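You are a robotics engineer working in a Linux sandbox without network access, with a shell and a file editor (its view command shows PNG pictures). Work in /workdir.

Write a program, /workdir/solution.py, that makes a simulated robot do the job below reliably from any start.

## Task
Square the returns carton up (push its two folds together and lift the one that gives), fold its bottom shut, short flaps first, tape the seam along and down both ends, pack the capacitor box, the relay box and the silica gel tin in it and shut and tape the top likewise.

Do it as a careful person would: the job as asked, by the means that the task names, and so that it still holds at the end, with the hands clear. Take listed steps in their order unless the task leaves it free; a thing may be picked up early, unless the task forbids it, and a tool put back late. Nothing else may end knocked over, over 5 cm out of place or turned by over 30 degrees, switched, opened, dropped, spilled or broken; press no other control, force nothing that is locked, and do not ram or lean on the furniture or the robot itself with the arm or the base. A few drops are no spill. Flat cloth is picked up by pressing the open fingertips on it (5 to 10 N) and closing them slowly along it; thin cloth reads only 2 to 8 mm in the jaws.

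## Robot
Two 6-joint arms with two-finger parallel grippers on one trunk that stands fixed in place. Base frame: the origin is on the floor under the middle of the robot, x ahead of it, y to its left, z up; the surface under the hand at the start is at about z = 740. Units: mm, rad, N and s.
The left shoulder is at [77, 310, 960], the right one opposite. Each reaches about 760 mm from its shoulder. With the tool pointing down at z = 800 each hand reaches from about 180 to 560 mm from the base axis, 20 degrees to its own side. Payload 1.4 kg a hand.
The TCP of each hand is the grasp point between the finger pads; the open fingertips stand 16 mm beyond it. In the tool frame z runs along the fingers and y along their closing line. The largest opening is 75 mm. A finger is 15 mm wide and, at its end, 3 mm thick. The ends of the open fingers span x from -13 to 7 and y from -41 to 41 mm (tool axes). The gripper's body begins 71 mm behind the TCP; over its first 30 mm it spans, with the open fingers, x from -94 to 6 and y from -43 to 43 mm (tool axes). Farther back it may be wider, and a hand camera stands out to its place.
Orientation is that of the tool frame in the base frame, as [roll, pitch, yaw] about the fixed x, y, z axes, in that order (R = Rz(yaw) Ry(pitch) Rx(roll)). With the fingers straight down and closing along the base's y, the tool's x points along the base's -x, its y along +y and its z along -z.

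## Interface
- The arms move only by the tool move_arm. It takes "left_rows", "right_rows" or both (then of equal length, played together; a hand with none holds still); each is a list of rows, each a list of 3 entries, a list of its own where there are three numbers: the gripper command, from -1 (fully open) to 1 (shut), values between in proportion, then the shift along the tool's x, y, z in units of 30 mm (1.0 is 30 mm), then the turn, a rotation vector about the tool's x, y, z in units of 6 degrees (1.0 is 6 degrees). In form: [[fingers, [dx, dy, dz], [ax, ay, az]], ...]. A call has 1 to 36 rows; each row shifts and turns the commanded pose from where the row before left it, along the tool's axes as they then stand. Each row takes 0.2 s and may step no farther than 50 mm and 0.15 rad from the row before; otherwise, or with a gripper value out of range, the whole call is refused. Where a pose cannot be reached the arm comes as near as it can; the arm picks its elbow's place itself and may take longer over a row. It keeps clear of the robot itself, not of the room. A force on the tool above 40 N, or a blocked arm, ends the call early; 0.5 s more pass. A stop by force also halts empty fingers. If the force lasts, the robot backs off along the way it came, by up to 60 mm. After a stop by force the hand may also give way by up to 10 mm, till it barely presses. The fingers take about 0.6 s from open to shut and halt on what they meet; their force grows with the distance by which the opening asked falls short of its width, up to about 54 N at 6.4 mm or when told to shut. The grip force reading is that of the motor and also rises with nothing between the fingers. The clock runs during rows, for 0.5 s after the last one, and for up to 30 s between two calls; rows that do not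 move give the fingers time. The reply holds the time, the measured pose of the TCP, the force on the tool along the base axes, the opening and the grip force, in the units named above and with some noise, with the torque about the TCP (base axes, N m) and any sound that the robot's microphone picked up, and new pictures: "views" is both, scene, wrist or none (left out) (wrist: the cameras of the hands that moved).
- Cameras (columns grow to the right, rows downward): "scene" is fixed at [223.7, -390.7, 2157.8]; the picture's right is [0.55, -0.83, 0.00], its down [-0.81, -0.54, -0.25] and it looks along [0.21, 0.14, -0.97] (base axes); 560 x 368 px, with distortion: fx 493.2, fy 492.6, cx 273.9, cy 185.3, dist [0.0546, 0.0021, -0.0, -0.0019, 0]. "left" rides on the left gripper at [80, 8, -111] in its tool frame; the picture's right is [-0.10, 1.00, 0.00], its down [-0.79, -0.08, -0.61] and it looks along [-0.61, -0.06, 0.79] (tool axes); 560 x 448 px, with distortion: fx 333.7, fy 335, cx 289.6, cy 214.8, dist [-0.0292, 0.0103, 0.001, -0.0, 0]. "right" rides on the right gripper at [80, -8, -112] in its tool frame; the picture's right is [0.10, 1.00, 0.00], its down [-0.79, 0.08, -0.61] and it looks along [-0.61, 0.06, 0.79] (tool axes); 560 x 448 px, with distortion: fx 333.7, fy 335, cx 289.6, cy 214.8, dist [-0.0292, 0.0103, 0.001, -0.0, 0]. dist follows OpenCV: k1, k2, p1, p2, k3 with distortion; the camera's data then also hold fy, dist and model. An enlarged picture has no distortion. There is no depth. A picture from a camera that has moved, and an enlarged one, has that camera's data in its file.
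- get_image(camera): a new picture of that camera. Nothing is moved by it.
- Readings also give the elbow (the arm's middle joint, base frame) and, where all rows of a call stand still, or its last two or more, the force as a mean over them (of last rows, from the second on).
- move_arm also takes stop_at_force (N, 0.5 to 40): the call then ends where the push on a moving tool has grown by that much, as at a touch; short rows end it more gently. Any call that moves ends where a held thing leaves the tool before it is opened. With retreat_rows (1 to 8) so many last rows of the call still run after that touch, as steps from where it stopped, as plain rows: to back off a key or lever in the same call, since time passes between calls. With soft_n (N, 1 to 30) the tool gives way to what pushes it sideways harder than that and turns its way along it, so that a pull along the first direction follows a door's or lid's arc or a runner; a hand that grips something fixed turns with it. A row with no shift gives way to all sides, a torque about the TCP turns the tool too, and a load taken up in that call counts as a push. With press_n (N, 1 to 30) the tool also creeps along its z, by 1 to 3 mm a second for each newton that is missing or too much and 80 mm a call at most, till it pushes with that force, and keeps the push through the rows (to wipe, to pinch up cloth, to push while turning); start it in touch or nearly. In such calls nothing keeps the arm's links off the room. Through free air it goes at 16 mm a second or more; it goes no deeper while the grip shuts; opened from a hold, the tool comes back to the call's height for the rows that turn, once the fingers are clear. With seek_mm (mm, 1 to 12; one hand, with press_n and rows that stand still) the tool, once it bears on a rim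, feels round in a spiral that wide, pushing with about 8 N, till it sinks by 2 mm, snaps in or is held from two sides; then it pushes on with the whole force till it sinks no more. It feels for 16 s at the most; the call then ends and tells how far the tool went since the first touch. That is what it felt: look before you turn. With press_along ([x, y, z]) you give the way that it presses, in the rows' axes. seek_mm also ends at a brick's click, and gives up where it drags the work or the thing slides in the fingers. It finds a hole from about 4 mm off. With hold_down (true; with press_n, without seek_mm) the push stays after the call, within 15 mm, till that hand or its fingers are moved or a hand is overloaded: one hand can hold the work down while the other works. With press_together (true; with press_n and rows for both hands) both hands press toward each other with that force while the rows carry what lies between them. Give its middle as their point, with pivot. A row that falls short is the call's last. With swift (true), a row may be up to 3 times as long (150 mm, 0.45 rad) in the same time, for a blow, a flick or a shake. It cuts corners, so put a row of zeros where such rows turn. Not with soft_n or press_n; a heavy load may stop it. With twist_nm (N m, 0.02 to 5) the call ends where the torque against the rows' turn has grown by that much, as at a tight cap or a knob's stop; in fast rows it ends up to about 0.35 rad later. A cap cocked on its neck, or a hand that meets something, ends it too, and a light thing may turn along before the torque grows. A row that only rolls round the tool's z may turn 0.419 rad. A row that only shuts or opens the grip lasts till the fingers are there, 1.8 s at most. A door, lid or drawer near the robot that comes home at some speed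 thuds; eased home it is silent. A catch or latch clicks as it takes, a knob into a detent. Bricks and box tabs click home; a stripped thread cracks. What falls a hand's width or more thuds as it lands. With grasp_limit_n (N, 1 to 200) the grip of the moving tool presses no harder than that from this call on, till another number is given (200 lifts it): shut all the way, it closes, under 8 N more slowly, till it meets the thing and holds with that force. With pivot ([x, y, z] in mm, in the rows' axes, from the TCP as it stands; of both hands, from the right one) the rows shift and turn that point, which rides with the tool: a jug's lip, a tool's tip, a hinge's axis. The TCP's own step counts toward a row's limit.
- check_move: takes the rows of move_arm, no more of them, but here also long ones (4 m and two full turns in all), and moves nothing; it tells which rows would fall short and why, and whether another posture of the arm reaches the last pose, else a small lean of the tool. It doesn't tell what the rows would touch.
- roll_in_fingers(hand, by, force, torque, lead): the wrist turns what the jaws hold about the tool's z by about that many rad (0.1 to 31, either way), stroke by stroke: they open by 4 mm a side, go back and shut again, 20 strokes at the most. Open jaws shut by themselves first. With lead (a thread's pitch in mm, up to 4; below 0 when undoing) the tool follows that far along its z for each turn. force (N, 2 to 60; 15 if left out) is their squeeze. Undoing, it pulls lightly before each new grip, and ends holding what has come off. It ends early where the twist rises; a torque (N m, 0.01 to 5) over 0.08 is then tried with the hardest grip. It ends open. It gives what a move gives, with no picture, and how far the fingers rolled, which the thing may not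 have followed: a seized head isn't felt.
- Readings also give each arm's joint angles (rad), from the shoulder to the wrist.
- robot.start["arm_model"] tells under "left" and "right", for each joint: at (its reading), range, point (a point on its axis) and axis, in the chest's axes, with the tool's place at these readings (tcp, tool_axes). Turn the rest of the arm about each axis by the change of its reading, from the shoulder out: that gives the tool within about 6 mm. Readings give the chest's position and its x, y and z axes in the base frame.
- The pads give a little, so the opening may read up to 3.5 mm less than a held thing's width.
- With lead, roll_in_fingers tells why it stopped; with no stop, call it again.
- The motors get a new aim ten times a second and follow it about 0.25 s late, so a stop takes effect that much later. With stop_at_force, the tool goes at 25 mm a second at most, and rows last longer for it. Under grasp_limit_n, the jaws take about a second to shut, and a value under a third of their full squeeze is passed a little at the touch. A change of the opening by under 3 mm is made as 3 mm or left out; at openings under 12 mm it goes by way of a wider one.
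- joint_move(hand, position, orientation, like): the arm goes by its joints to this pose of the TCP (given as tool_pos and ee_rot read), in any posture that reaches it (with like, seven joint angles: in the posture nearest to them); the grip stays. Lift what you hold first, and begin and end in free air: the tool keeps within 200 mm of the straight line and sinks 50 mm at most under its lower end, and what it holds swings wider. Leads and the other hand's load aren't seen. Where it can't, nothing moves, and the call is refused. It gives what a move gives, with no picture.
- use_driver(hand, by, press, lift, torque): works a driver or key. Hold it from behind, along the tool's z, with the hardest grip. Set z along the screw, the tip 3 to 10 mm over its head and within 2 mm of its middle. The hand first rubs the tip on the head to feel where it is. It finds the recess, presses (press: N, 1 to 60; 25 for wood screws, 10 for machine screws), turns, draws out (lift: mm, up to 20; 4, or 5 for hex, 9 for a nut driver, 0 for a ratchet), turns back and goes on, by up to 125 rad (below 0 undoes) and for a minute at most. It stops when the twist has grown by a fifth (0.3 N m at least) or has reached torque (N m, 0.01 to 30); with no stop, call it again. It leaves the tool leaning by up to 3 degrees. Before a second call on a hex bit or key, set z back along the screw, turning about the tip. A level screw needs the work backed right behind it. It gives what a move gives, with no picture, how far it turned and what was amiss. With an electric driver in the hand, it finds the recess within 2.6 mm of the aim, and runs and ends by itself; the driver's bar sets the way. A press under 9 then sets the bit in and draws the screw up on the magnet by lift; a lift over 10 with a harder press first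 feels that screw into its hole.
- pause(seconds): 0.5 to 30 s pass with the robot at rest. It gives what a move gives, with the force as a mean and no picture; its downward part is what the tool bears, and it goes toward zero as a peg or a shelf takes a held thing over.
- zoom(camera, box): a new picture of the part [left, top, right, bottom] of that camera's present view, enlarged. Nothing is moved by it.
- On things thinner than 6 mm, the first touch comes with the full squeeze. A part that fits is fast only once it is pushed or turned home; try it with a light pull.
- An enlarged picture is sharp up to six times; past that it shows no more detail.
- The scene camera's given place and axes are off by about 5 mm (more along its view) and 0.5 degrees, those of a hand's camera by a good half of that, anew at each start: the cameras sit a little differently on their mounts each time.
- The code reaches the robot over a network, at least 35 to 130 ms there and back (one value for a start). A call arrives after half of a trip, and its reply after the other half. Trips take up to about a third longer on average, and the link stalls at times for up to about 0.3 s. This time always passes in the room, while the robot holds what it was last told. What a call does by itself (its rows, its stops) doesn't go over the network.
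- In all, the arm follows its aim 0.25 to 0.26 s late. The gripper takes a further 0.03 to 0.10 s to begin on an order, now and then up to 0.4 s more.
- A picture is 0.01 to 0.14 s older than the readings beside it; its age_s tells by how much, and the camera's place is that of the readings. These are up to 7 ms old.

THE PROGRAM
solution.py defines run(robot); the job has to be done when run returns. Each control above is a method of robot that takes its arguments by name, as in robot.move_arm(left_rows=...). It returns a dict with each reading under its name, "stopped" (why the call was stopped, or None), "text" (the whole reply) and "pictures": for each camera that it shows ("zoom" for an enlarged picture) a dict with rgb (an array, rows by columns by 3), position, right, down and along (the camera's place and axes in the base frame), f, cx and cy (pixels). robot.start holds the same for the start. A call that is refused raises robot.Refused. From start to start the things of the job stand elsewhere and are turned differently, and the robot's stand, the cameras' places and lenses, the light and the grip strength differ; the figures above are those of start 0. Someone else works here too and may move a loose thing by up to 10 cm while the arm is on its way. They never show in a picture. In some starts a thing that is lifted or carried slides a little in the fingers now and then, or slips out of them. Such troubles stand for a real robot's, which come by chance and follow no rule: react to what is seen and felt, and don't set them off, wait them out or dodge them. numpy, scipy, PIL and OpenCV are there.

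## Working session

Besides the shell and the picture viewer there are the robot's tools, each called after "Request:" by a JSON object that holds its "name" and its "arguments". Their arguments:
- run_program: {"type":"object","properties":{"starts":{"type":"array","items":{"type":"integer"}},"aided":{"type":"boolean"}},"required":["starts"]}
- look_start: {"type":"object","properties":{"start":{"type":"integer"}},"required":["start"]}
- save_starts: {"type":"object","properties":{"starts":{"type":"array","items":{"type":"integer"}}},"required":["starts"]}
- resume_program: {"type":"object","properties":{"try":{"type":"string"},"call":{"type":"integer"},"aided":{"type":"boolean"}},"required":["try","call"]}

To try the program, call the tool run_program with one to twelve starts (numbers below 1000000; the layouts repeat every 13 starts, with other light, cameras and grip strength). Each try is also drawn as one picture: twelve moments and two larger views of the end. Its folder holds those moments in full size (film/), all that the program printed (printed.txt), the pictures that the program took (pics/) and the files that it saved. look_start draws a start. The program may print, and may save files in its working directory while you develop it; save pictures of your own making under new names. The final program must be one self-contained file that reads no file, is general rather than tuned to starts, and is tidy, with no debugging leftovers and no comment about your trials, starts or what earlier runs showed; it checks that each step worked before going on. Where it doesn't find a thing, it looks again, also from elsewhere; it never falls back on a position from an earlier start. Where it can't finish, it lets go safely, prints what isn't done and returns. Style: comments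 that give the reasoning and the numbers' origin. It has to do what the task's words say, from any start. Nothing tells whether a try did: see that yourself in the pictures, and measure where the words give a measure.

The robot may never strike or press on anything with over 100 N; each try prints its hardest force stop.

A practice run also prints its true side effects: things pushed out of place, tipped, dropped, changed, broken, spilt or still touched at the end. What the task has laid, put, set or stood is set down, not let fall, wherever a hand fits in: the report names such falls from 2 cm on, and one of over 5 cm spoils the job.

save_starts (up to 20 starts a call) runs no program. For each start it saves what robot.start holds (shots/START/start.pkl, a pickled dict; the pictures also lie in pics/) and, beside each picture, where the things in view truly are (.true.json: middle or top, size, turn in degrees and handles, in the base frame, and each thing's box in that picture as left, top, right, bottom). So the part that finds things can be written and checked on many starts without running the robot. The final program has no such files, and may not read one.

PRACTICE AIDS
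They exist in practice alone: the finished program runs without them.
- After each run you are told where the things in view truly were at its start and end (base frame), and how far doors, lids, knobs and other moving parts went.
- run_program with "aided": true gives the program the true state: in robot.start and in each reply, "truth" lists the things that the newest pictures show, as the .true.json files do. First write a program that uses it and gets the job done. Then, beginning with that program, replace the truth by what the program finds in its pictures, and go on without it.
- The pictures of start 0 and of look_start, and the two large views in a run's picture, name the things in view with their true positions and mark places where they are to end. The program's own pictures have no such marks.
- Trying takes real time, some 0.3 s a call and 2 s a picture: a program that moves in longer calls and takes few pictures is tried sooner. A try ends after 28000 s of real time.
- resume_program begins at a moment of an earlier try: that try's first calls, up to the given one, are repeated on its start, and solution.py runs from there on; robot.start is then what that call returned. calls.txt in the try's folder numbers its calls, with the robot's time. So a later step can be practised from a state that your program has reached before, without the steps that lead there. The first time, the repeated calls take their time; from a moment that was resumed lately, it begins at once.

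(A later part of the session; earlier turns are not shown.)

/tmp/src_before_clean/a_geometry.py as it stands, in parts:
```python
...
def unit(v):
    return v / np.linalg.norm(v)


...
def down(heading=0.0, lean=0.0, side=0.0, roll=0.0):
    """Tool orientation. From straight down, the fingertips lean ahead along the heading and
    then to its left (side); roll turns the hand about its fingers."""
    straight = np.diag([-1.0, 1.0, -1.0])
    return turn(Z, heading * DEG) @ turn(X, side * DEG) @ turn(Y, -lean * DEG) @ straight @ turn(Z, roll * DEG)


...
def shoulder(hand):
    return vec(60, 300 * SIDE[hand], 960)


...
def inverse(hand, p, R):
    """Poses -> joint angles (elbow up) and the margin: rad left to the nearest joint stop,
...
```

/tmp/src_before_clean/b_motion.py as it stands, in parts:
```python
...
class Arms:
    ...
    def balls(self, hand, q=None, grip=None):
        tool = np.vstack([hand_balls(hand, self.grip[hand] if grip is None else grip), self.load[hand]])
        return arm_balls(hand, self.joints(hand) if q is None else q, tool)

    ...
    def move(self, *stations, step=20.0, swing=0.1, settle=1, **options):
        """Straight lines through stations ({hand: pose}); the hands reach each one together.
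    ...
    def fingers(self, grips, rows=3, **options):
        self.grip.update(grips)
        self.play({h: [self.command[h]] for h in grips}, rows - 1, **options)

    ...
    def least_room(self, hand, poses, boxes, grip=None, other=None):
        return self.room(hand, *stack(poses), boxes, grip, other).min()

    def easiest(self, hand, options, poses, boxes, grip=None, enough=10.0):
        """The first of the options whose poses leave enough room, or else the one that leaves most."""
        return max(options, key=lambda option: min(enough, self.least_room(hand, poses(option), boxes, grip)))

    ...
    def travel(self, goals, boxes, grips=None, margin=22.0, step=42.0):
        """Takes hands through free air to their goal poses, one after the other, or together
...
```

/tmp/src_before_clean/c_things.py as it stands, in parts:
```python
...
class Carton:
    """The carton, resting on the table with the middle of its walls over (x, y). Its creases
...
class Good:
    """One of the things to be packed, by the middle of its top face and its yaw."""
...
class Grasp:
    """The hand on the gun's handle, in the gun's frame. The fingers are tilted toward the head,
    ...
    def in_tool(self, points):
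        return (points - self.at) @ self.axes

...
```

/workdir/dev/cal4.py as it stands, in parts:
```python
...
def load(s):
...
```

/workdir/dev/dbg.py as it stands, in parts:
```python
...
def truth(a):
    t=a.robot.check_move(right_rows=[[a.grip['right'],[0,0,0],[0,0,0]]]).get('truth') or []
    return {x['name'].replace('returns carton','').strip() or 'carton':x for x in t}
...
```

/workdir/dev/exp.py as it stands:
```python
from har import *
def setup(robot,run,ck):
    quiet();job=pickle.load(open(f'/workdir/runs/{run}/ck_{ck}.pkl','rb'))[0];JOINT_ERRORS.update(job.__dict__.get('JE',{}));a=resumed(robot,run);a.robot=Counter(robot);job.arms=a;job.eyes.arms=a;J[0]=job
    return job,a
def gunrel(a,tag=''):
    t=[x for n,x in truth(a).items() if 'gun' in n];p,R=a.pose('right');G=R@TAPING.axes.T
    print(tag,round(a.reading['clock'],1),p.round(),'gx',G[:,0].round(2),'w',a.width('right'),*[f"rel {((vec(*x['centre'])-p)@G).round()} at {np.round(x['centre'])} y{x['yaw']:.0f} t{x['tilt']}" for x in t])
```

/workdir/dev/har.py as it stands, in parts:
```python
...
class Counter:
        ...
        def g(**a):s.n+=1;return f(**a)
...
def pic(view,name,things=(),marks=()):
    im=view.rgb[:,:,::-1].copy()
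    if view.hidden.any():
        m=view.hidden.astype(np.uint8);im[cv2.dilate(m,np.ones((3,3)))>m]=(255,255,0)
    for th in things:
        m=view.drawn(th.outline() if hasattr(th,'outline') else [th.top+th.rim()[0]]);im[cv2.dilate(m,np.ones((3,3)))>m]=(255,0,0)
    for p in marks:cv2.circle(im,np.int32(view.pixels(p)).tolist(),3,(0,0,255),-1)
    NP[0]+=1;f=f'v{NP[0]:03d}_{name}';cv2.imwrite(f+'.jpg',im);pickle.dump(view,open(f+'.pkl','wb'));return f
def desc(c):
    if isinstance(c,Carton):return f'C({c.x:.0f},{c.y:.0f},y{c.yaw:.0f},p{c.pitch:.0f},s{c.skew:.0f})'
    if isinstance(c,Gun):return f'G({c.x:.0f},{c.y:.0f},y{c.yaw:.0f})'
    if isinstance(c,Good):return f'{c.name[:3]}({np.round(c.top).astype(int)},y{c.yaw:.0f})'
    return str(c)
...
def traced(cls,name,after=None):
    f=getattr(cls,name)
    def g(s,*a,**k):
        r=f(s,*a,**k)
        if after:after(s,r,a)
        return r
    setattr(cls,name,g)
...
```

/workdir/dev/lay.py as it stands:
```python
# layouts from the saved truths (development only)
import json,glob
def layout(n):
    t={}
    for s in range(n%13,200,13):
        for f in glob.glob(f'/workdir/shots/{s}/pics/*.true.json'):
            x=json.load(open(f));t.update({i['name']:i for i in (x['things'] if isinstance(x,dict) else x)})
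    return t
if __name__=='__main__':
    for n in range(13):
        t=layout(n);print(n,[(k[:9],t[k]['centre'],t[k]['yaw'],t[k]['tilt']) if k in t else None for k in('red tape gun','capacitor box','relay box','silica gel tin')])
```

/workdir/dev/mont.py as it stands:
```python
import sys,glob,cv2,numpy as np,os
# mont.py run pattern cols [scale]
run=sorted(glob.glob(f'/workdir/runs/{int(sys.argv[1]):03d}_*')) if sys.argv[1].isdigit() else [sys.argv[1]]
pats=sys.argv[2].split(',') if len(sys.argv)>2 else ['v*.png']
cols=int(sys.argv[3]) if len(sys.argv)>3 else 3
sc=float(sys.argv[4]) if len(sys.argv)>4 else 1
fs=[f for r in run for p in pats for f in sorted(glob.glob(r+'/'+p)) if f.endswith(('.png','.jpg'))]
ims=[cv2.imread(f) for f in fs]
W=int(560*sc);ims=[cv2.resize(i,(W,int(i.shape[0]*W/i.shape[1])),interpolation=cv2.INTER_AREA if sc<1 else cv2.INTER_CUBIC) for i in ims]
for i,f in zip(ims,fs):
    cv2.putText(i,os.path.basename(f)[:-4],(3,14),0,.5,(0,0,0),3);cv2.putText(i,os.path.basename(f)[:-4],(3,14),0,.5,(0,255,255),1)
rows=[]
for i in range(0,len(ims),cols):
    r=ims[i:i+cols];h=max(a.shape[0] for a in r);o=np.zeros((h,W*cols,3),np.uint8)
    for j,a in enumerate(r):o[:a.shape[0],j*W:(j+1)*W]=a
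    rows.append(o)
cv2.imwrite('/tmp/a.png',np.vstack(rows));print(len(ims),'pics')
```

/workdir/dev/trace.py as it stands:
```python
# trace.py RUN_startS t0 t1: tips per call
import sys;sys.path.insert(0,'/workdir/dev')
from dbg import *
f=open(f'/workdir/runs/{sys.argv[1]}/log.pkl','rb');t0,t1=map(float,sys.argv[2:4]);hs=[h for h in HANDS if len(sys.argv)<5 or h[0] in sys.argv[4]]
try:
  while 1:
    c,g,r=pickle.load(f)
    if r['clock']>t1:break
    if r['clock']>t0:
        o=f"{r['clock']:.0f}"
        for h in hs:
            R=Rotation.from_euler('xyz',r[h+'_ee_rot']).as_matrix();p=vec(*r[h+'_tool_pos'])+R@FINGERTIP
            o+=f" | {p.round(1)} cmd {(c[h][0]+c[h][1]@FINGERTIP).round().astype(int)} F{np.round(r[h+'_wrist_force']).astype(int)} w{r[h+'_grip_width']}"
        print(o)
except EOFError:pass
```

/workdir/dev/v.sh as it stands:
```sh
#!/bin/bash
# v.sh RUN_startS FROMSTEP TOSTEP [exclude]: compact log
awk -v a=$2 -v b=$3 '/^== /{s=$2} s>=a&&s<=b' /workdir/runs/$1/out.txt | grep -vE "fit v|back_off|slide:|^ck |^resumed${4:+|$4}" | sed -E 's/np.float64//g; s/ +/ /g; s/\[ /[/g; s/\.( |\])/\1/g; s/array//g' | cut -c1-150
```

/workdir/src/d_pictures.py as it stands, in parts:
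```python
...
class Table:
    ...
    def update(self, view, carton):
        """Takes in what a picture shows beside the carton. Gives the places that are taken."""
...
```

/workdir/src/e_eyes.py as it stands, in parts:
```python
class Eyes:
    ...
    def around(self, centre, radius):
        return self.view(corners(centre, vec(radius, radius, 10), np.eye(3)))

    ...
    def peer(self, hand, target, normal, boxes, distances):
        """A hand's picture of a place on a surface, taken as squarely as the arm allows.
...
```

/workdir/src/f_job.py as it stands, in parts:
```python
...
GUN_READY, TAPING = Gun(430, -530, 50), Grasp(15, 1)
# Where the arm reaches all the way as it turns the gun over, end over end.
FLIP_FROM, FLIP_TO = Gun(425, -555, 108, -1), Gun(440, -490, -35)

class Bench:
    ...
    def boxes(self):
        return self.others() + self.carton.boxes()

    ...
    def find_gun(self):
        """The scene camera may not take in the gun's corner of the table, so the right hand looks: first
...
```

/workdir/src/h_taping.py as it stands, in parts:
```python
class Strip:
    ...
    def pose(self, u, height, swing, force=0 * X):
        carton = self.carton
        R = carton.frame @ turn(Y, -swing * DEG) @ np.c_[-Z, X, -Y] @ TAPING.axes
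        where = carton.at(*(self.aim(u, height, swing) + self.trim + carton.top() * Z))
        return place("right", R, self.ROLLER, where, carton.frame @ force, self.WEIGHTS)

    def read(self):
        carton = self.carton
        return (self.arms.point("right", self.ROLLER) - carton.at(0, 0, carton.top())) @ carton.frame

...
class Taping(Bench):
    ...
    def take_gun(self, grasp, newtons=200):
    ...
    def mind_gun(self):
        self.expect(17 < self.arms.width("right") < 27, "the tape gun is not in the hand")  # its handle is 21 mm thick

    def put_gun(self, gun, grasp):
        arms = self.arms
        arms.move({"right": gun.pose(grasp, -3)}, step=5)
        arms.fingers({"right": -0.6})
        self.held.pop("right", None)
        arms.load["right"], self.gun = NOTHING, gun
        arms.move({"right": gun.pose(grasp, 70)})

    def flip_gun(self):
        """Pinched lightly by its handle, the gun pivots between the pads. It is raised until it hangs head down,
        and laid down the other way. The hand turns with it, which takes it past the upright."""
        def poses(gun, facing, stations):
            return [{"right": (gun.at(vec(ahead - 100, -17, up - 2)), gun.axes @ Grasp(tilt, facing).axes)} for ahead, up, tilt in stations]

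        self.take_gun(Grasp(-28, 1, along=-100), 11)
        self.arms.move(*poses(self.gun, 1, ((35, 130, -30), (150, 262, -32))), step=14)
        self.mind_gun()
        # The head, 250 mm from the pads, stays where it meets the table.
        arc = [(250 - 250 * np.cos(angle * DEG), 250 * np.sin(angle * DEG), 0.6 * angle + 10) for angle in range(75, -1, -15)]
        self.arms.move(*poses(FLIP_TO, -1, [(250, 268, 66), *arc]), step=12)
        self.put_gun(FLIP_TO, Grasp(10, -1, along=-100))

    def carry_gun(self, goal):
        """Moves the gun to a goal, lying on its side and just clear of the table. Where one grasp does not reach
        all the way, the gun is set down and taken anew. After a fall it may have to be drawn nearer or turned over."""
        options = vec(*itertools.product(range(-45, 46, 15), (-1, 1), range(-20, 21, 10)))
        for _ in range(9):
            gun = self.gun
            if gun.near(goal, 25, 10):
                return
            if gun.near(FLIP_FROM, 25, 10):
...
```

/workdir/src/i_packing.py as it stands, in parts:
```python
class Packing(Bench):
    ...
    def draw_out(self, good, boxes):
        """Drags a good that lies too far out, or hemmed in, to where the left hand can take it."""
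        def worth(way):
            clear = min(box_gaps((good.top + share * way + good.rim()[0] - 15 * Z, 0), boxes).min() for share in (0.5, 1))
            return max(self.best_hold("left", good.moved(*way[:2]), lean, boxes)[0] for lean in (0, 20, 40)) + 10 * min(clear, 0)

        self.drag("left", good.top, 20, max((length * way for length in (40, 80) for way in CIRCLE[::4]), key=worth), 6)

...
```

Request:
{"name": "resume_program", "arguments": {"try": "102_start129", "call": 331, "aided": true}}

```text
start 129: the program ran to its end; ended at 870 s after 124 calls; force stops 0; side effects: none; picture: runs/104_start129/film.png
truly, at the start (base frame, mm): capacitor box middle [714.0, 235.0, 765.0], turned -141.0 degrees; returns carton inside top [435.0, -142.0, 828.0], turned -91.0 degrees; relay box middle [562.0, 145.0, 766.0], turned -66.0 degrees; silica gel tin middle [528.0, 26.0, 768.0], turned 131.0 degrees; returns carton front bottom flap middle [386.0, -141.0, 742.0], turned to 0.0 degrees (shut 90.0, open 0.0); returns carton left bottom flap middle [390.0, -106.0, 749.0], turned to 0.0 degrees (shut 90.0, open 0.0); returns carton back bottom flap middle [384.0, -311.0, 752.0], turned to 0.0 degrees (shut 90.0, open 0.0); returns carton left wall middle [480.0, -107.0, 749.0], turned to 2.0 degrees (shut 90.0, open 0.0); returns carton back wall middle [478.0, -312.0, 752.0], turned to 178.0 degrees (shut 90.0, open 0.0); returns carton left top flap middle [570.0, -108.0, 749.0], turned to 0.0 degrees (shut 90.0, open 0.0); returns carton front top flap middle [573.0, -143.0, 742.0], turned to 0.0 degrees (shut 90.0, open 0.0); returns carton back top flap middle [571.0, -313.0, 752.0], turned to 0.0 degrees (shut 90.0,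 open 0.0)
truly, at the end (base frame, mm): returns carton middle [530.0, -174.0, 792.0], turned -85.0 degrees; capacitor box middle [714.0, 266.0, 761.0], turned -138.0 degrees; returns carton inside top [444.0, -182.0, 748.0], turned -85.0 degrees; relay box middle [561.0, 145.0, 766.0], turned -66.0 degrees; silica gel tin middle [530.0, 34.0, 770.0], turned 141.0 degrees; returns board middle [559.0, 144.0, 744.0], turned -66.0 degrees; returns carton right top flap middle [454.0, -305.0, 882.0], turned to 0.0 degrees (shut 90.0, open 0.0); red tape gun middle [446.0, -530.0, 769.0], turned 51.0 degrees; returns carton right wall middle [454.0, -305.0, 792.0], turned to 89.1 degrees (shut 90.0, open 0.0); returns carton back top flap middle [358.0, -192.0, 886.0], turned to 0.9 degrees (shut 90.0, open 0.0); returns carton right bottom flap middle [450.0, -262.0, 746.0], turned to 89.9 degrees (shut 90.0, open 0.0); returns carton left top flap middle [433.0, -62.0, 882.0], turned to 0.2 degrees (shut 90.0, open 0.0); returns carton back wall middle [357.0, -192.0, 792.0], turned to 90.9 degrees (shut 90.0, open 0.0); returns carton left wall middle [433.0, -62.0, 792.0], turned to 89.1 degrees (shut 90.0, open 0.0); anti-static t-shirt middle [1002.0, 222.0, 784.0], its own corners (two of the hem, then the upper outer ends) [[908.0, 214.0, 744.0], [1013.0, 242.0, 742.0], [921.0, 93.0, 752.0], [932.0, 282.0, 741.0]], the middle of its top edge [1112.0, 190.0, 745.0], 12% lying open; returns carton front top flap middle [530.0, -174.0, 886.0], turned to 0.2 degrees (shut 90.0, open 0.0)
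truly, parts that move: returns carton front bottom flap turns from 90 (shut) to 0 (open) degrees: 0 at the start, -8.5 to 90.3 on the way, 90.2 at the end; returns carton left bottom flap turns from 90 (shut) to 0 (open) degrees: 0 at the start, -19.8 to 120.1 on the way, 89.9 at the end; returns carton back bottom flap turns from 90 (shut) to 0 (open) degrees: 0 at the start, -10.5 to 90.3 on the way, 90.2 at the end; returns carton left wall turns from 90 (shut) to 0 (open) degrees: 2 at the start, 2 to 129.7 on the way, 89.1 at the end; returns carton back wall turns from 90 (shut) to 0 (open) degrees: 178 at the start, 50.3 to 178 on the way, 90.9 at the end; returns carton left top flap turns from 90 (shut) to 0 (open) degrees: 0 at the start, 0 to 0.3 on the way, 0.2 at the end; returns carton front top flap turns from 90 (shut) to 0 (open) degrees: 0 at the start, -3.1 to 6.3 on the way, 0.2 at the end; returns carton back top flap turns from 90 (shut) to 0 (open) degrees: 0 at the start, 0 to 4.4 on the way, 0.9 at the end
```

```bash
cd /workdir; dev/v.sh 104_start129 9 10 | head -120
```

```text
== 9 pack the capacitor box call=331 t=660 real=0 cpu=1
 look t=660 C(433,-193,y5,p90,s88)
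 T KBF=90 cap[714 235 765]y-141t4 [531 -177 792] y5 t90 mid=[444 -186] FBF=90 LBF=90 LW=89 rel[562 145 766]y-66t0 RBF=90 sil[530 34 770]y141t17
 grip take_good left capacitor box (0, 40, -20)
 solid v037_solid cap([706 227 788],y38) cap([766 247 781],y36) 0.48
WARN reach left -0.22 [-5.3 83.8 13.8 40.5 14.7 -45.3]
 | left hand out of reach, approached as far as the arm can: row 8 (row 8: the arm is stretched; short by 7.0 mm and 0.0 rad)
 take_good:51 STOP t=672 | l [741 237 812] e=[0 0 0] F=[-2 -1 1]
 T KBF=90 cap[793 263 761]y-141t0 [532 -180 792] y5 t90 mid=[445 -189] FBF=90 LBF=90 rel[562 145 766]y-66t0 RBF=90 RW=89 sil[530 34 770]y141t17
Trying to pack the capacitor box: the capacitor box is out of reach.
WARN reach left -0.04 [-7.1 81.6 16.9 39.5 16 -46.9]
WARN reach left -0.01 [-7.3 74.4 30 33.7 16.1 -47.1]
 look t=683 C(433,-196,y6,p90,s88)
 T KBF=90 cap[793 263 761]y-141t0 [532 -180 792] y5 t90 mid=[445 -189] FBF=90 LBF=90 rel[562 145 766]y-66t0 RBF=90 RW=89 sil[530 34 770]y141t17
 match_gun G(438,-537,y50) 1 0.1
 gun G(438,-537,y50) 1
 look t=689 C(432,-190,y6,p90,s88)
 T cap[793 263 761]y-141t0 [530 -174 792] y5 t90 mid=[443 -183] LW=89 rel[562 145 766]y-66t0 RBF=90 sil[530 34 770]y141t17
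 rim v041_rim cap([782 253 788],y39) 0.93
 land:106 STOP t=703 | l [771 251 820] e=[0 0 0] F=[3 -1 -1]
 land:106 t=709 | l [780 253 778] e=[8 0 14] F=[-4 1 4]
 land left 778
 drag:248 t=714 | l [699 253 832] e=[-1 -1 -1] F=[0 0 -2]
Trying to pack the capacitor box: the capacitor box had to be drawn within reach.
 look t=720 C(432,-190,y5,p90,s88)
 T cap[789 263 761]y-142t0 [530 -174 792] y5 t90 mid=[443 -183] rel[562 145 766]y-66t0 RBF=90 RW=89 sil[530 34 770]y141t17
 match_gun G(438,-537,y50) 1 0.12
 gun G(438,-537,y50) 1
 look t=722 C(432,-190,y5,p90,s88)
 T KBF=90 cap[789 263 761]y-142t0 [530 -174 792] y5 t90 mid=[443 -183] rel[562 145 766]y-66t0 RBF=90 RW=89 sil[530 34 770]y141t17
 rim v045_rim cap([777 253 788],y38) 0.94
 land:106 STOP t=736 | l [766 252 814] e=[0 0 0] F=[3 0 0]
 land:106 t=741 | l [775 252 777] e=[8 -1 13] F=[-6 1 4]
 land left 777
 drag:248 t=746 | l [695 254 831] e=[0 -1 -1] F=[-2 1 1]
Trying to pack the capacitor box: the capacitor box had to be drawn within reach.
 look t=752 C(432,-190,y5,p90,s88)
 T KBF=90 cap[787 263 761]y-142t0 [530 -174 792] y5 t90 mid=[443 -183] rel[562 145 766]y-66t0 RBF=90 RW=89 sil[530 34 770]y141t17
 match_gun G(438,-536,y50) 1 0.11
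 gun G(438,-536,y50) 1
 look t=754 C(432,-190,y5,p90,s88)
 T KBF=90 cap[787 263 761]y-142t0 [530 -174 792] y5 t90 mid=[443 -183] rel[562 145 766]y-66t0 RBF=90 RW=89 sil[530 34 770]y141t17
 rim v049_rim cap([775 253 788],y38) 0.94
 land:106 STOP t=769 | l [764 253 803] e=[0 0 0] F=[2 -1 -1]
 land:106 t=774 | l [771 252 778] e=[6 -1 14] F=[-1 0 3]
 land left 778
 drag:248 t=778 | l [692 255 834] e=[-1 0 1] F=[1 0 -1]
Trying to pack the capacitor box: the capacitor box had to be drawn within reach.
 look t=785 C(432,-190,y5,p90,s88)
 T KBF=90 cap[781 264 761]y-142t0 [530 -174 792] y5 t90 mid=[443 -183] rel[562 145 766]y-66t0 RBF=90 RW=89 sil[530 34 770]y141t17
 match_gun G(438,-536,y50) 1 0.12
 gun G(438,-536,y50) 1
 look t=786 C(432,-190,y5,p90,s88)
 T KBF=90 cap[781 264 761]y-142t0 [530 -174 792] y5 t90 mid=[443 -183] rel[562 145 766]y-66t0 RBF=90 RW=89 sil[530 34 770]y141t17
 rim v053_rim cap([770 253 788],y38) 0.93
 land:106 STOP t=803 | l [759 254 795] e=[0 0 0] F=[2 0 0]
 land left 795
 drag:248 t=808 | l [687 255 851] e=[-1 0 1] F=[0 -1 -1]
Trying to pack the capacitor box: the capacitor box had to be drawn within reach.
 look t=814 C(432,-190,y5,p90,s88)
 T KBF=90 cap[778 264 761]y-142t0 [530 -174 792] y5 t90 mid=[443 -183] rel[562 145 766]y-66t0 RBF=90 RW=89 sil[530 34 770]y141t17
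 match_gun G(438,-536,y50) 1 0.12
 gun G(438,-536,y50) 1
 look t=816 C(432,-190,y5,p90,s88)
 T cap[778 264 761]y-142t0 [530 -174 792] y5 t90 mid=[443 -183] rel[562 145 766]y-66t0 RBF=90 RW=89 sil[530 34 770]y141t17
 rim v057_rim cap([766 253 788],y38) 0.93
 land:106 STOP t=830 | l [756 255 822] e=[0 0 0] F=[1 1 2]
 land:106 t=835 | l [764 253 777] e=[8 0 13] F=[-5 1 5]
 land left 777
 drag:248 t=840 | l [684 255 831] e=[0 0 0] F=[0 0 -2]
Trying to pack the capacitor box: the capacitor box had to be drawn within reach.
 look t=846 C(432,-190,y5,p90,s88)
 T cap[714 266 761]y-138t0 [530 -174 792] y5 t90 mid=[443 -183] rel[561 145 766]y-66t0 RBF=90 RW=89 sil[530 34 770]y141t17
 match_gun G(438,-535,y50) 1 0.13
 gun G(438,-535,y50) 1
 look t=848 C(432,-190,y5,p90,s88)
 T cap[714 266 761]y-138t0 [530 -174 792] y5 t90 mid=[443 -183] rel[561 145 766]y-66t0 RBF=90 RW=89 sil[530 34 770]y141t17
 rim v061_rim cap([703 256 788],y41) 0.92
 grip take_good left capacitor box (0, 40, -20)
 solid v062_solid cap([703 256 788],y41) cap([709 258 785],y40) 0.37
Trying to pack the capacitor box: the capacitor box is not where it was.
GAVE UP pack the capacitor box
 T cap[714 266 761]y-138t0 [530 -174 792] y5 t90 mid=[443 -183] LW=89 rel[561 145 766]y-66t0 RBF=90 sil[530 34 770]y141t17
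END t=869
 T end cap[714 266 761]y-138t0 [530 -174 792] y5 t90 mid=[443 -183] LW=89 rel[561 145 766]y-66t0 RBF=90 sil[530 34 770]y141t17
```

```bash
cd /workdir; export OMP_NUM_THREADS=1; cat > /tmp/t1.py <<'EOF'
import sys;sys.path.insert(0,'/workdir/dev')
from har import *
job=pickle.load(open('/workdir/runs/102_start129/ck_9.pkl','rb'))[0];JOINT_ERRORS.update(job.JE);arms=job.arms
for x in(782,775,770,766):
    good=job.goods['capacitor box']=Good('capacitor box',vec(x,253,788),38);middle=good.top;way=vec(-80,0,0);hand='left';radius=20
    bearing=np.arctan2(*(middle - shoulder(hand))[1::-1]) / DEG
    def poses(option, up=0.0):
        share, lean, roll = option
        return [tip(hand, down(bearing, lean, 0, roll), middle + share * radius * unit(way) + done * way + (height + up) * Z, -force * Z) for done, height, force in ((0, 35, 0), (0, 0, 0))]
    options = list(itertools.product((0.5, 1), range(20, 81, 10), (90, -90, 45, -45, 0)))
    o=arms.easiest(hand, options, poses, job.boxes(), 1, 3);print(x,o,arms.least_room(hand,poses(o),job.boxes(),1))
    print({r:[round(arms.least_room(hand,poses((1,l,r)),job.boxes(),1)) for l in range(40,81,10)] for r in(90,-90,45,0)})
EOF
python3 /tmp/t1.py; python3 dev/mont.py runs '104_start129/v0{37,62}*solid.jpg' 2 2>&1 | tail -1; python3 dev/trace.py 104_start129 703 715 l | tail -12;python3 dev/trace.py 104_start129 830 841 l | tail -12
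```

```text
782 (0.5, 50, 90) 4.340868490592271
{90: [-4, 9, 11, 5, 1], -90: [-4, 9, 12, 8, 6], 45: [-4, 0, 11, 6, -6], 0: [-4, -4, 13, -10, -37]}
775 (0.5, 50, 90) 7.81738856816628
{90: [-4, 13, 11, 5, 1], -90: [-4, 13, 12, 8, 6], 45: [-4, 3, 11, 6, -6], 0: [-4, -1, 14, -10, -37]}
770 (0.5, 50, 90) 10.300261693719534
{90: [-2, 15, 11, 5, 1], -90: [-2, 15, 12, 8, 6], 45: [-4, 5, 11, 6, -6], 0: [-4, 2, 14, -10, -37]}
766 (0.5, 50, 90) 12.286340729562596
{90: [0, 16, 11, 5, 1], -90: [0, 16, 12, 8, 6], 45: [-4, 7, 11, 6, -6], 0: [-4, 4, 14, -10, -37]}
ValueError: need at least one array to concatenate
703 | [773.2 257.5 823.9] cmd [771 251 820] F[ 3 -1 -1] w0.0
709 | [782.6 259.1 781.4] cmd [772 253 763] F[-4  1  4] w0.0
714 | [702.2 257.8 835.3] cmd [700 254 833] F[ 0  0 -2] w0.0
835 | [767.3 259.2 780.3] cmd [756 253 763] F[-5  1  5] w0.0
840 | [687.4 259.4 834.1] cmd [684 255 831] F[ 0  0 -2] w0.0
```

```bash
cd /workdir; python3 - <<'EOF'
import sys;sys.path.insert(0,'dev');from sub import *
sub('i_packing.py','key=worth), 6)','key=worth), 11)')
EOF
cat dev/mont.py | head -20
```

```text
import sys,glob,cv2,numpy as np,os
# mont.py run pattern cols [scale]
run=sorted(glob.glob(f'/workdir/runs/{int(sys.argv[1]):03d}_*')) if sys.argv[1].isdigit() else [sys.argv[1]]
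pats=sys.argv[2].split(',') if len(sys.argv)>2 else ['v*.png']
cols=int(sys.argv[3]) if len(sys.argv)>3 else 3
sc=float(sys.argv[4]) if len(sys.argv)>4 else 1
fs=[f for r in run for p in pats for f in sorted(glob.glob(r+'/'+p)) if f.endswith(('.png','.jpg'))]
ims=[cv2.imread(f) for f in fs]
W=int(560*sc);ims=[cv2.resize(i,(W,int(i.shape[0]*W/i.shape[1])),interpolation=cv2.INTER_AREA if sc<1 else cv2.INTER_CUBIC) for i in ims]
for i,f in zip(ims,fs):
    cv2.putText(i,os.path.basename(f)[:-4],(3,14),0,.5,(0,0,0),3);cv2.putText(i,os.path.basename(f)[:-4],(3,14),0,.5,(0,255,255),1)
rows=[]
for i in range(0,len(ims),cols):
    r=ims[i:i+cols];h=max(a.shape[0] for a in r);o=np.zeros((h,W*cols,3),np.uint8)
    for j,a in enumerate(r):o[:a.shape[0],j*W:(j+1)*W]=a
    rows.append(o)
cv2.imwrite('/tmp/a.png',np.vstack(rows));print(len(ims),'pics')
```

Request:
{"name": "resume_program", "arguments": {"try": "102_start129", "call": 331, "aided": true}}

```text
start 129: the program ran to its end; ended at 839 s after 100 calls; force stops 0; side effects: none; picture: runs/105_start129/film.png
truly, at the start (base frame, mm): capacitor box middle [714.0, 235.0, 765.0], turned -141.0 degrees; returns carton inside top [435.0, -142.0, 828.0], turned -91.0 degrees; relay box middle [562.0, 145.0, 766.0], turned -66.0 degrees; silica gel tin middle [528.0, 26.0, 768.0], turned 131.0 degrees; returns carton front bottom flap middle [386.0, -141.0, 742.0], turned to 0.0 degrees (shut 90.0, open 0.0); returns carton left bottom flap middle [390.0, -106.0, 749.0], turned to 0.0 degrees (shut 90.0, open 0.0); returns carton back bottom flap middle [384.0, -311.0, 752.0], turned to 0.0 degrees (shut 90.0, open 0.0); returns carton left wall middle [480.0, -107.0, 749.0], turned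 to 2.0 degrees (shut 90.0, open 0.0); returns carton back wall middle [478.0, -312.0, 752.0], turned to 178.0 degrees (shut 90.0, open 0.0); returns carton left top flap middle [570.0, -108.0, 749.0], turned to 0.0 degrees (shut 90.0, open 0.0); returns carton front top flap middle [573.0, -143.0, 742.0], turned to 0.0 degrees (shut 90.0, open 0.0); returns carton back top flap middle [571.0, -313.0, 752.0], turned to 0.0 degrees (shut 90.0, open 0.0)
truly, at the end (base frame, mm): returns carton middle [528.0, -173.0, 792.0], turned -85.0 degrees; capacitor box middle [410.0, -148.0, 768.0], turned -82.0 degrees; relay box middle [562.0, 145.0, 766.0], turned -66.0 degrees; silica gel tin middle [530.0, 34.0, 770.0], turned 141.0 degrees; returns carton left top flap middle [430.0, -61.0, 882.0], turned to 0.2 degrees (shut 90.0, open 0.0); returns carton front top flap middle [528.0, -173.0, 886.0], turned to 0.2 degrees (shut 90.0, open 0.0); returns carton back top flap middle [356.0, -192.0, 886.0], turned to 0.5 degrees (shut 90.0, open 0.0); returns carton right top flap middle [453.0, -304.0, 882.0], turned to 0.0 degrees (shut 90.0, open 0.0); returns carton left wall middle [430.0, -61.0, 792.0], turned to 89.1 degrees (shut 90.0, open 0.0); returns carton back wall middle [355.0, -192.0, 792.0], turned to 90.9 degrees (shut 90.0, open 0.0); returns carton left bottom flap middle [435.0, -104.0, 746.0], turned to 89.9 degrees (shut 90.0, open 0.0); returns carton right wall middle [453.0, -304.0, 792.0], turned to 89.1 degrees (shut 90.0, open 0.0); returns carton front bottom flap middle [485.0, -177.0, 742.0], turned to 90.1 degrees (shut 90.0, open 0.0); returns carton back bottom flap middle [398.0, -188.0, 742.0], turned to 90.2 degrees (shut 90.0, open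 0.0); returns carton right bottom flap middle [449.0, -261.0, 746.0], turned to 89.9 degrees (shut 90.0, open 0.0); returns board middle [560.0, 144.0, 744.0], turned -66.0 degrees
truly, parts that move: returns carton front bottom flap turns from 90 (shut) to 0 (open) degrees: 0 at the start, 0 to 90.2 on the way, 90.1 at the end; returns carton left bottom flap turns from 90 (shut) to 0 (open) degrees: 0 at the start, 0 to 89.9 on the way, 89.9 at the end; returns carton back bottom flap turns from 90 (shut) to 0 (open) degrees: 0 at the start, 0 to 90.2 on the way, 90.2 at the end; returns carton left wall turns from 90 (shut) to 0 (open) degrees: 2 at the start, 2 to 89.1 on the way, 89.1 at the end; returns carton back wall turns from 90 (shut) to 0 (open) degrees: 178 at the start, 90.9 to 178 on the way, 90.9 at the end; returns carton left top flap turns from 90 (shut) to 0 (open) degrees: 0 at the start, 0 to 0.2 on the way, 0.2 at the end; returns carton front top flap turns from 90 (shut) to 0 (open) degrees: 0 at the start, 0 to 0.2 on the way, 0.2 at the end; returns carton back top flap turns from 90 (shut) to 0 (open) degrees: 0 at the start, 0 to 0.9 on the way, 0.5 at the end
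```

```bash
cd /workdir; dev/v.sh 105_start129 9 10 "match_gun|gun G|look t" | sed -E 's/ \[5[0-9]{2} -1.*//' | head -70
```

```text
== 9 pack the capacitor box call=331 t=660 real=0 cpu=0
 T KBF=90 cap[714 235 765]y-141t4
 grip take_good left capacitor box (0, 40, -20)
 solid v037_solid cap([706 227 788],y38) cap([735 229 788],y37) 0.27
Trying to pack the capacitor box: the capacitor box is not where it was.
 T KBF=90 cap[793 263 761]y-141t0
 T cap[793 263 761]y-141t0
 rim v041_rim cap([782 253 788],y39) 0.94
 land:106 STOP t=697 | l [774 252 820] e=[0 0 0] F=[1 0 0]
 land:106 t=703 | l [781 251 778] e=[9 -1 14] F=[1 -1 3]
 land left 778
 drag:248 t=708 | l [702 254 835] e=[3 0 2] F=[2 0 0]
Trying to pack the capacitor box: the capacitor box had to be drawn within reach.
 T KBF=90 cap[717 264 761]y-141t0
 T KBF=90 cap[717 264 761]y-141t0
 rim v045_rim cap([706 254 788],y39) 0.94
 grip take_good left capacitor box (-24, 50, 0)
 solid v046_solid cap([706 254 788],y39) cap([701 259 787],y42) 0.43
Trying to pack the capacitor box: the capacitor box is not where it was.
 T cap[717 264 761]y-141t0
 T cap[717 264 761]y-141t0
 rim v050_rim cap([706 254 788],y39) 0.94
 grip take_good left capacitor box (-24, 50, 0)
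 solid v051_solid cap([706 254 788],y39) cap([701 260 789],y42) 0.41
 take_good:51 t=752 | l [715 265 810] e=[0 1 0] F=[-4 1 1]
 T KBF=90 cap[717 264 761]y-141t0
 land:106 STOP t=754 | l [715 265 808] e=[0 0 0] F=[1 -1 0]
 land:106 STOP t=760 | l [720 260 744] e=[0 0 0] F=[1 0 0]
 land left 744
 take_good:57 t=762 | l [719 260 759] e=[4 -4 -3] F=[2 0 -1]
 T KBF=90 cap[715 267 761]y-144t0
 take_good:58 t=766 | l [719 261 761] e=[4 -3 0] F=[-3 -1 1] w=54.4
 T KBF=90 cap[716 263 761]y-160t0
WARN hits left -6 ball 36 row 0 of 7
 take_good:61 t=768 | l [713 261 810] e=[-2 -3 -6] F=[-1 0 -2] w=54.4
 T KBF=90 cap[710 264 808]y-161t1
 put_good:72 t=776 | l [399 45 792] e=[-4 2 -3] F=[0 0 0] w=54.1
 T KBF=90 cap[399 49 791]y154t2
 land:106 STOP t=780 | l [403 42 766] e=[0 0 0] F=[1 0 -2] w=54.1
 land left 766
WARN hits left -10 ball 36 row 0 of 1
 put_good:76 t=781 | l [403 42 765] e=[1 0 0] F=[0 0 0] w=63.9
 T KBF=90 cap[404 45 765]y154t5
 put_good:79 t=783 | l [402 43 838] e=[0 0 -2] F=[-1 0 -3] w=63.9
 T KBF=90 cap[404 45 765]y154t4
 grip take_good right capacitor box (180, 20, 0)
 solid v052_solid cap([390 50 786],y150) cap([394 43 791],y152) 0.65
 take_good:51 t=796 | r [400 40 810] e=[-1 1 8] F=[-2 -2 0]
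 T KBF=90 cap[404 45 765]y154t4
 land:106 STOP t=803 | r [400 41 747] e=[0 0 0] F=[0 0 0]
 land right 747
 take_good:57 t=804 | r [400 41 763] e=[-1 2 -1] F=[1 2 0]
 T KBF=90 cap[404 45 765]y154t4
 take_good:58 t=808 | r [400 42 764] e=[-2 2 0] F=[1 1 -1] w=54.7
 T KBF=90 cap[404 44 765]y153t4
 take_good:61 t=810 | r [399 40 816] e=[-2 1 -3] F=[0 1 -2] w=54.7
 T KBF=90 cap[403 43 817]y153t4
 pack:143 t=824 | r [426 -140 849] e=[-1 -1 2] F=[1 1 -1] w=54.7
 pack:144 t=826 | r [397 -142 826] e=[-1 0 -2] F=[1 0 -1] w=54.7
 put_good:72 t=828 | r [397 -142 793] e=[-1 0 0] F=[1 1 -1] w=54.4
 T KBF=90 cap[412 -150 795]y-82t5
 land:106 STOP t=832 | r [397 -141 765] e=[0 0 0] F=[-1 0 -1] w=53.0
 land right 765
WARN hits right -4 ball 36 row 0 of 1
 put_good:76 t=833 | r [398 -141 765] e=[0 1 0] F=[1 1 0] w=64.3
 T KBF=90 cap[410 -148 768]y-82t0
 put_good:79 t=838 | r [427 -139 984] e=[0 0 1] F=[-2 0 -1] w=64.3
 T KBF=90 cap[410 -148 768]y-82t0
END t=838
 T end KBF=90 cap[410 -148 768]y-82t0
```

```bash
cd /workdir; export OMP_NUM_THREADS=1; grep GUN runs/098*/out.txt | cut -c1-140 | head; python3 - <<'EOF'
import sys;sys.path.insert(0,'dev');from sub import *
cut('h_taping.py','    def flip_gun(self):','    def carry_gun','''    def flip_gun(self):
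        """Pinched lightly near the end of its handle, the gun pivots between the pads. It is raised until it
        hangs head down, and the hand swings over to its other side. There it grips hard and lays the gun down."""
        arms, before, after = self.arms, Grasp(20, -1, along=-104), Grasp(20, 1, along=-104)
        self.take_gun(before, 11)
        gun, goal = self.gun, Gun(GUN_READY.x, GUN_READY.y, GUN_READY.yaw, -self.gun.side)
        way = [(gun.at(before.at + vec(ahead, 0, up)), gun.axes @ Grasp(tilt, -1).axes)
               for ahead, up, tilt in ((15, 100, 25), (70, 200, 40), (160, 262, 60), (170, 275, 80))]
        arms.move(*[{"right": pose} for pose in way], step=12, swing=0.06, settle=5)
        arms.fingers({"right": 1}, 4, grasp_limit_n=200)
        self.held["right"], arms.load["right"] = (goal, after), after.balls()
        self.mind_gun()
        arms.travel({"right": goal.pose(after, 50)}, self.boxes(), step=25)
        self.mind_gun()
        self.put_gun(goal, after)

''')
sub('f_job.py','''# Where the arm reaches all the way as it turns the gun over, end over end.
FLIP_FROM, FLIP_TO = Gun(425, -555, 108, -1), Gun(440, -490, -35)''','''# Where a gun that has fallen plate up is turned over: its head points away from the shoulder.
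GUN_UPSIDE_DOWN = Gun(480, -540, -20, -1)''')
s=open('src/h_taping.py').read().replace('FLIP_FROM','GUN_UPSIDE_DOWN');open('src/h_taping.py','w').write(s)
EOF
cat > /tmp/t2.py <<'EOF'
import sys;sys.path.insert(0,'/workdir/dev')
from har import *
gun=GUN_UPSIDE_DOWN;before=Grasp(20,-1,along=-104);after=Grasp(20,1,along=-104)
for ahead, up, tilt in ((0,0,20),(0,70,20),(15, 100, 25), (70, 200, 40), (160, 262, 60), (170, 275, 80)):
    p,R=gun.at(before.at + vec(ahead, 0, up)), gun.axes @ Grasp(tilt, -1).axes
    q,m=inverse('right',p,R);print(p.round(),(q/DEG).round(),m.round(2))
print((p+(after.in_tool(Gun.ROLLER))@R.T).round())
for up in(0,50,70):
    q,m=inverse('right',*GUN_READY.pose(after,up));print((q/DEG).round(),m.round(2))
EOF
python3 /tmp/t2.py
cat > dev/flip_exp.py <<'EOF'
import sys; sys.path.insert(0,'/workdir/dev')
from exp import *
def G(tag):
    t=[x for n,x in truth(J[0].arms).items() if 'gun' in n];g=J[0].gun;print('GUN',tag,desc(g),g and g.side,[(x['centre'],x['yaw'],x['tilt'],x['foot_top_z']) for x in t])
def run(robot):
  try:run2(robot)
  except Exception:traceback.print_exc(file=sys.stdout,limit=-2)
def run2(robot):
    job,a=setup(robot,'090_start114',7);job.missed=0*Z
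    job.carton=Carton(455,-180,41,flaps=SHUT);job.gun=None;a.unsure=set(HANDS)
    a.fingers({'right':-1});job.find_gun();G('found')
    job.carry_gun(Gun(480,-540,-20));job.find_gun();G('from')
    traced(Arms,'play',lambda s,r,a:(G('  '),pic(job.eyes.around(s.pose('right')[0]-100*Z,250),'s')) if any(sys._getframe(k).f_code.co_name in('flip_gun',) for k in(3,4)) else 0)
    job.flip_gun();G('flipped')
    c=job.gun.centre;pic(job.eyes.peer('right',c,Z,job.boxes(),[250]),'hand');G('seen');job.find_gun();G('found')
    job.carry_gun(GUN_READY);G('ready')
EOF
cp dev/flip_exp.py solution.py
```

```text
GUN found G(430,-540,y46) 1 [([432.0, -550.0, 769.0], 44.0, 0, [740.0, 798.0])]
GUN from G(425,-549,y107) 1 [([433.0, -563.0, 769.0], 106.0, 0, [740.0, 798.0])]
GUN    G(425,-551,y107) 1 [([433.0, -563.0, 769.0], 106.0, 0, [740.0, 798.0])]
GUN    G(425,-551,y107) 1 [([433.0, -563.0, 769.0], 106.0, 0, [740.0, 798.0])]
GUN    G(425,-551,y107) 1 [([433.0, -563.0, 769.0], 106.0, 0, [740.0, 798.0])]
GUN    G(425,-551,y107) 1 [([484.0, -431.0, 828.0], 71.0, 86, [673.0, 983.0])]
GUN    G(440,-490,y-35) 1 [([458.0, -432.0, 827.0], 72.0, 90, [671.0, 983.0])]
GUN flipped G(440,-490,y-35) 1 [([458.0, -432.0, 827.0], 72.0, 90, [671.0, 983.0])]
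GUN seen G(440,-490,y-35) 1 [([402.0, -532.0, 789.0], 63.0, 90, [676.0, 903.0])]
[ 388. -488.  767.] [-30.  32. 117.  12.   4. -10.] 0.93
[ 388. -488.  837.] [-30.  22. 112.  26.   4. -10.] 0.84
[ 402. -494.  867.] [-30.  19. 110.  27.   4.  -9.] 0.82
[ 454. -512.  967.] [-30.  13. 100.  28.   6.  -8.] 0.65
[ 538. -543. 1029.] [-29.  18.  91.  11.   8.  -5.] 0.53
[ 548. -547. 1042.] [-30.  14. 111. -24.   9.  -2.] 0.83
[ 597. -530.  802.]
[-57.  61.  69.  57.  19.  72.] 0.25
[-57.  56.  66.  65.  19.  72.] 0.22
[-57.  54.  64.  68.  19.  72.] 0.21
```

Request:
{"name": "resume_program", "arguments": {"try": "090_start114", "call": 238, "aided": true}}

```text
start 114: the program ran to its end; ended at 897 s after 162 calls; force stops 0; side effects: none; picture: runs/106_start114/film.png
truly, at the start (base frame, mm): returns carton middle [425.0, -95.0, 742.0], turned -68.0 degrees; capacitor box middle [579.0, 131.0, 769.0], turned 138.0 degrees; returns carton inside top [383.0, -112.0, 828.0], turned -68.0 degrees; relay box middle [448.0, 200.0, 766.0], turned -92.0 degrees; silica gel tin middle [369.0, 128.0, 771.0], turned -112.0 degrees; returns carton left bottom flap middle [328.0, -96.0, 749.0], turned to 0.0 degrees (shut 90.0, open 0.0); returns carton front bottom flap middle [337.0, -130.0, 742.0], turned to 0.0 degrees (shut 90.0, open 0.0); returns carton left wall middle [412.0, -63.0, 749.0], turned to 2.0 degrees (shut 90.0, open 0.0); returns carton back bottom flap middle [400.0, -288.0, 752.0], turned to 0.0 degrees (shut 90.0, open 0.0); returns carton left top flap middle [495.0, -30.0, 749.0], turned to 0.0 degrees (shut 90.0, open 0.0); returns carton front top flap middle [512.0, -61.0, 742.0], turned to 0.0 degrees (shut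 90.0, open 0.0); returns carton back wall middle [487.0, -253.0, 752.0], turned to 178.0 degrees (shut 90.0, open 0.0); returns board middle [446.0, 200.0, 744.0], turned -92.0 degrees; returns carton back top flap middle [574.0, -219.0, 752.0], turned to 0.0 degrees (shut 90.0, open 0.0)
truly, at the end (base frame, mm): returns carton middle [390.0, -237.0, 876.0], turned -48.0 degrees; capacitor box middle [579.0, 131.0, 769.0], turned 138.0 degrees; returns carton inside top [455.0, -179.0, 921.0], turned -48.0 degrees; relay box middle [448.0, 200.0, 766.0], turned -92.0 degrees; silica gel tin middle [369.0, 128.0, 771.0], turned -112.0 degrees; red tape gun middle [459.0, -531.0, 768.0], turned -21.0 degrees; returns carton front top flap middle [390.0, -237.0, 783.0], turned to -0.7 degrees (shut 90.0, open 0.0); returns carton right bottom flap middle [508.0, -239.0, 923.0], turned to 89.9 degrees (shut 90.0, open 0.0); returns board middle [446.0, 200.0, 744.0], turned -92.0 degrees; returns carton front bottom flap middle [423.0, -208.0, 927.0], turned to 90.2 degrees (shut 90.0, open 0.0); returns carton left wall middle [375.0, -89.0, 876.0], turned to 89.3 degrees (shut 90.0, open 0.0); returns carton back bottom flap middle [489.0, -152.0, 928.0], turned to 88.9 degrees (shut 90.0, open 0.0); returns carton left bottom flap middle [403.0, -121.0, 923.0], turned to 89.9 degrees (shut 90.0, open 0.0); returns carton left top flap middle [376.0, -89.0, 787.0], turned to 0.6 degrees (shut 90.0, open 0.0); returns carton back wall middle [522.0, -123.0, 876.0], turned to 90.7 degrees (shut 90.0, open 0.0); returns carton back top flap middle [521.0, -124.0, 783.0], turned to 1.6 degrees (shut 90.0, open 0.0)
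truly, parts that move: returns carton left bottom flap turns from 90 (shut) to 0 (open) degrees: 0 at the start, -18.9 to 121.9 on the way, 89.9 at the end; returns carton front bottom flap turns from 90 (shut) to 0 (open) degrees: 0 at the start, -10.5 to 90.3 on the way, 90.2 at the end; returns carton left wall turns from 90 (shut) to 0 (open) degrees: 2 at the start, 2 to 130 on the way, 89.3 at the end; returns carton back bottom flap turns from 90 (shut) to 0 (open) degrees: 0 at the start, -8.4 to 90.1 on the way, 88.9 at the end; returns carton left top flap turns from 90 (shut) to 0 (open) degrees: 0 at the start, 0 to 3.4 on the way, 0.6 at the end; returns carton front top flap turns from 90 (shut) to 0 (open) degrees: 0 at the start, -4.2 to 5.3 on the way, -0.7 at the end; returns carton back wall turns from 90 (shut) to 0 (open) degrees: 178 at the start, 50 to 178 on the way, 90.7 at the end; returns carton back top flap turns from 90 (shut) to 0 (open) degrees: 0 at the start, -0.4 to 5.3 on the way, 1.6 at the end
```

```bash
cd /workdir; dev/v.sh 106_start114 0 99 | sed -n '/GUN from/,$p' | head -70; cat runs/106_start114/out.txt | sed -n '/GUN from/,$p' | grep -v "fit v" | sed -E 's/ +/ /g' | cut -c1-140 | head -70
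```

```text
(no output)
```

```bash
cd /workdir; grep -v "fit v" runs/106_start114/out.txt | sed -E 's/ +/ /g' | cut -c1-140 > /tmp/o; wc -l /tmp/o; head -32 /tmp/o; echo ...; tail -12 /tmp/o
```

```text
118 /tmp/o
 run2:11 t=555 | r [ 480 -576 886] e=[0 1 0] F=[0 0 0]
 match_gun G(743,-535,y83) -1 0.27
 match_gun G(699,-729,y-91) -1 0.35
 match_gun G(700,-532,y85) 1 0.22
 match_gun G(705,-728,y-88) -1 0.52
 match_gun G(692,-723,y-92) -1 0.37
 gun G(692,-723,y-92) -1
GUN found G(692,-723,y-92) -1 [([761.0, -557.0, 767.0], 82.0, 176, [727.0, 808.0])]
 land:106 STOP t=577 | r [ 654 -728 809] e=[0 0 0] F=[ 1 0 -1]
 land:106 t=581 | r [ 654 -729 773] e=[ 0 -1 2] F=[-2 3 1]
 land right 773
 drag:248 t=584 | r [ 655 -728 830] e=[ 1 -1 -1] F=[ 1 0 -1]
 match_gun G(721,-528,y91) -1 0.42
 match_gun G(701,-731,y-90) -1 0.44
 match_gun G(736,-547,y85) -1 0.35
 match_gun G(738,-538,y85) -1 0.27
 match_gun G(703,-725,y-88) -1 0.35
 match_gun G(689,-725,y-92) -1 0.39
 gun G(689,-725,y-92) -1
 land:106 STOP t=612 | r [ 650 -730 819] e=[0 0 0] F=[ 2 -2 -1]
 land:106 t=617 | r [ 651 -730 773] e=[-1 0 2] F=[ 0 1 -1]
 land right 773
 drag:248 t=619 | r [ 652 -729 830] e=[0 0 0] F=[ 0 0 -2]
 match_gun G(734,-539,y85) -1 0.24
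 match_gun G(745,-549,y84) -1 0.29
 gun G(745,-549,y84) -1
 land:106 STOP t=636 | r [ 740 -516 811] e=[0 0 0] F=[ 2 -1 -1]
 land:106 t=640 | r [ 750 -518 791] e=[ 9 -2 19] F=[ 3 -1 4]
 land right 791
 drag:248 t=646 | r [ 579 -506 844] e=[0 0 1] F=[0 0 0]
 match_gun G(712,-740,y-81) -1 0.52
 match_gun G(714,-545,y89) -1 0.32
...
WARN hits right -3 ball 40 row 6 of 7
 put_gun:155 t=894 | r [ 411 -497 754] e=[-2 0 3] F=[-1 0 2] w=21.8
WARN hits right -3 ball 40 row 0 of 1
 put_gun:156 t=896 | r [ 411 -497 754] e=[-2 0 3] F=[0 0 0] w=59.7
 put_gun:159 t=897 | r [ 413 -497 826] e=[0 0 2] F=[0 0 0] w=59.7
Traceback (most recent call last):
 File "solution.py", line 12, in run2
 job.carry_gun(Gun(480,-540,-20));job.find_gun();G('from')
 ~~~~~~~~~~~~~^^^^^^^^^^^^^^^^^^^
 File "/workdir/src/h_taping.py", line 208, in carry_gun
 raise Trouble("the tape gun cannot be brought to its place")
dbg.Trouble: the tape gun cannot be brought to its place
```

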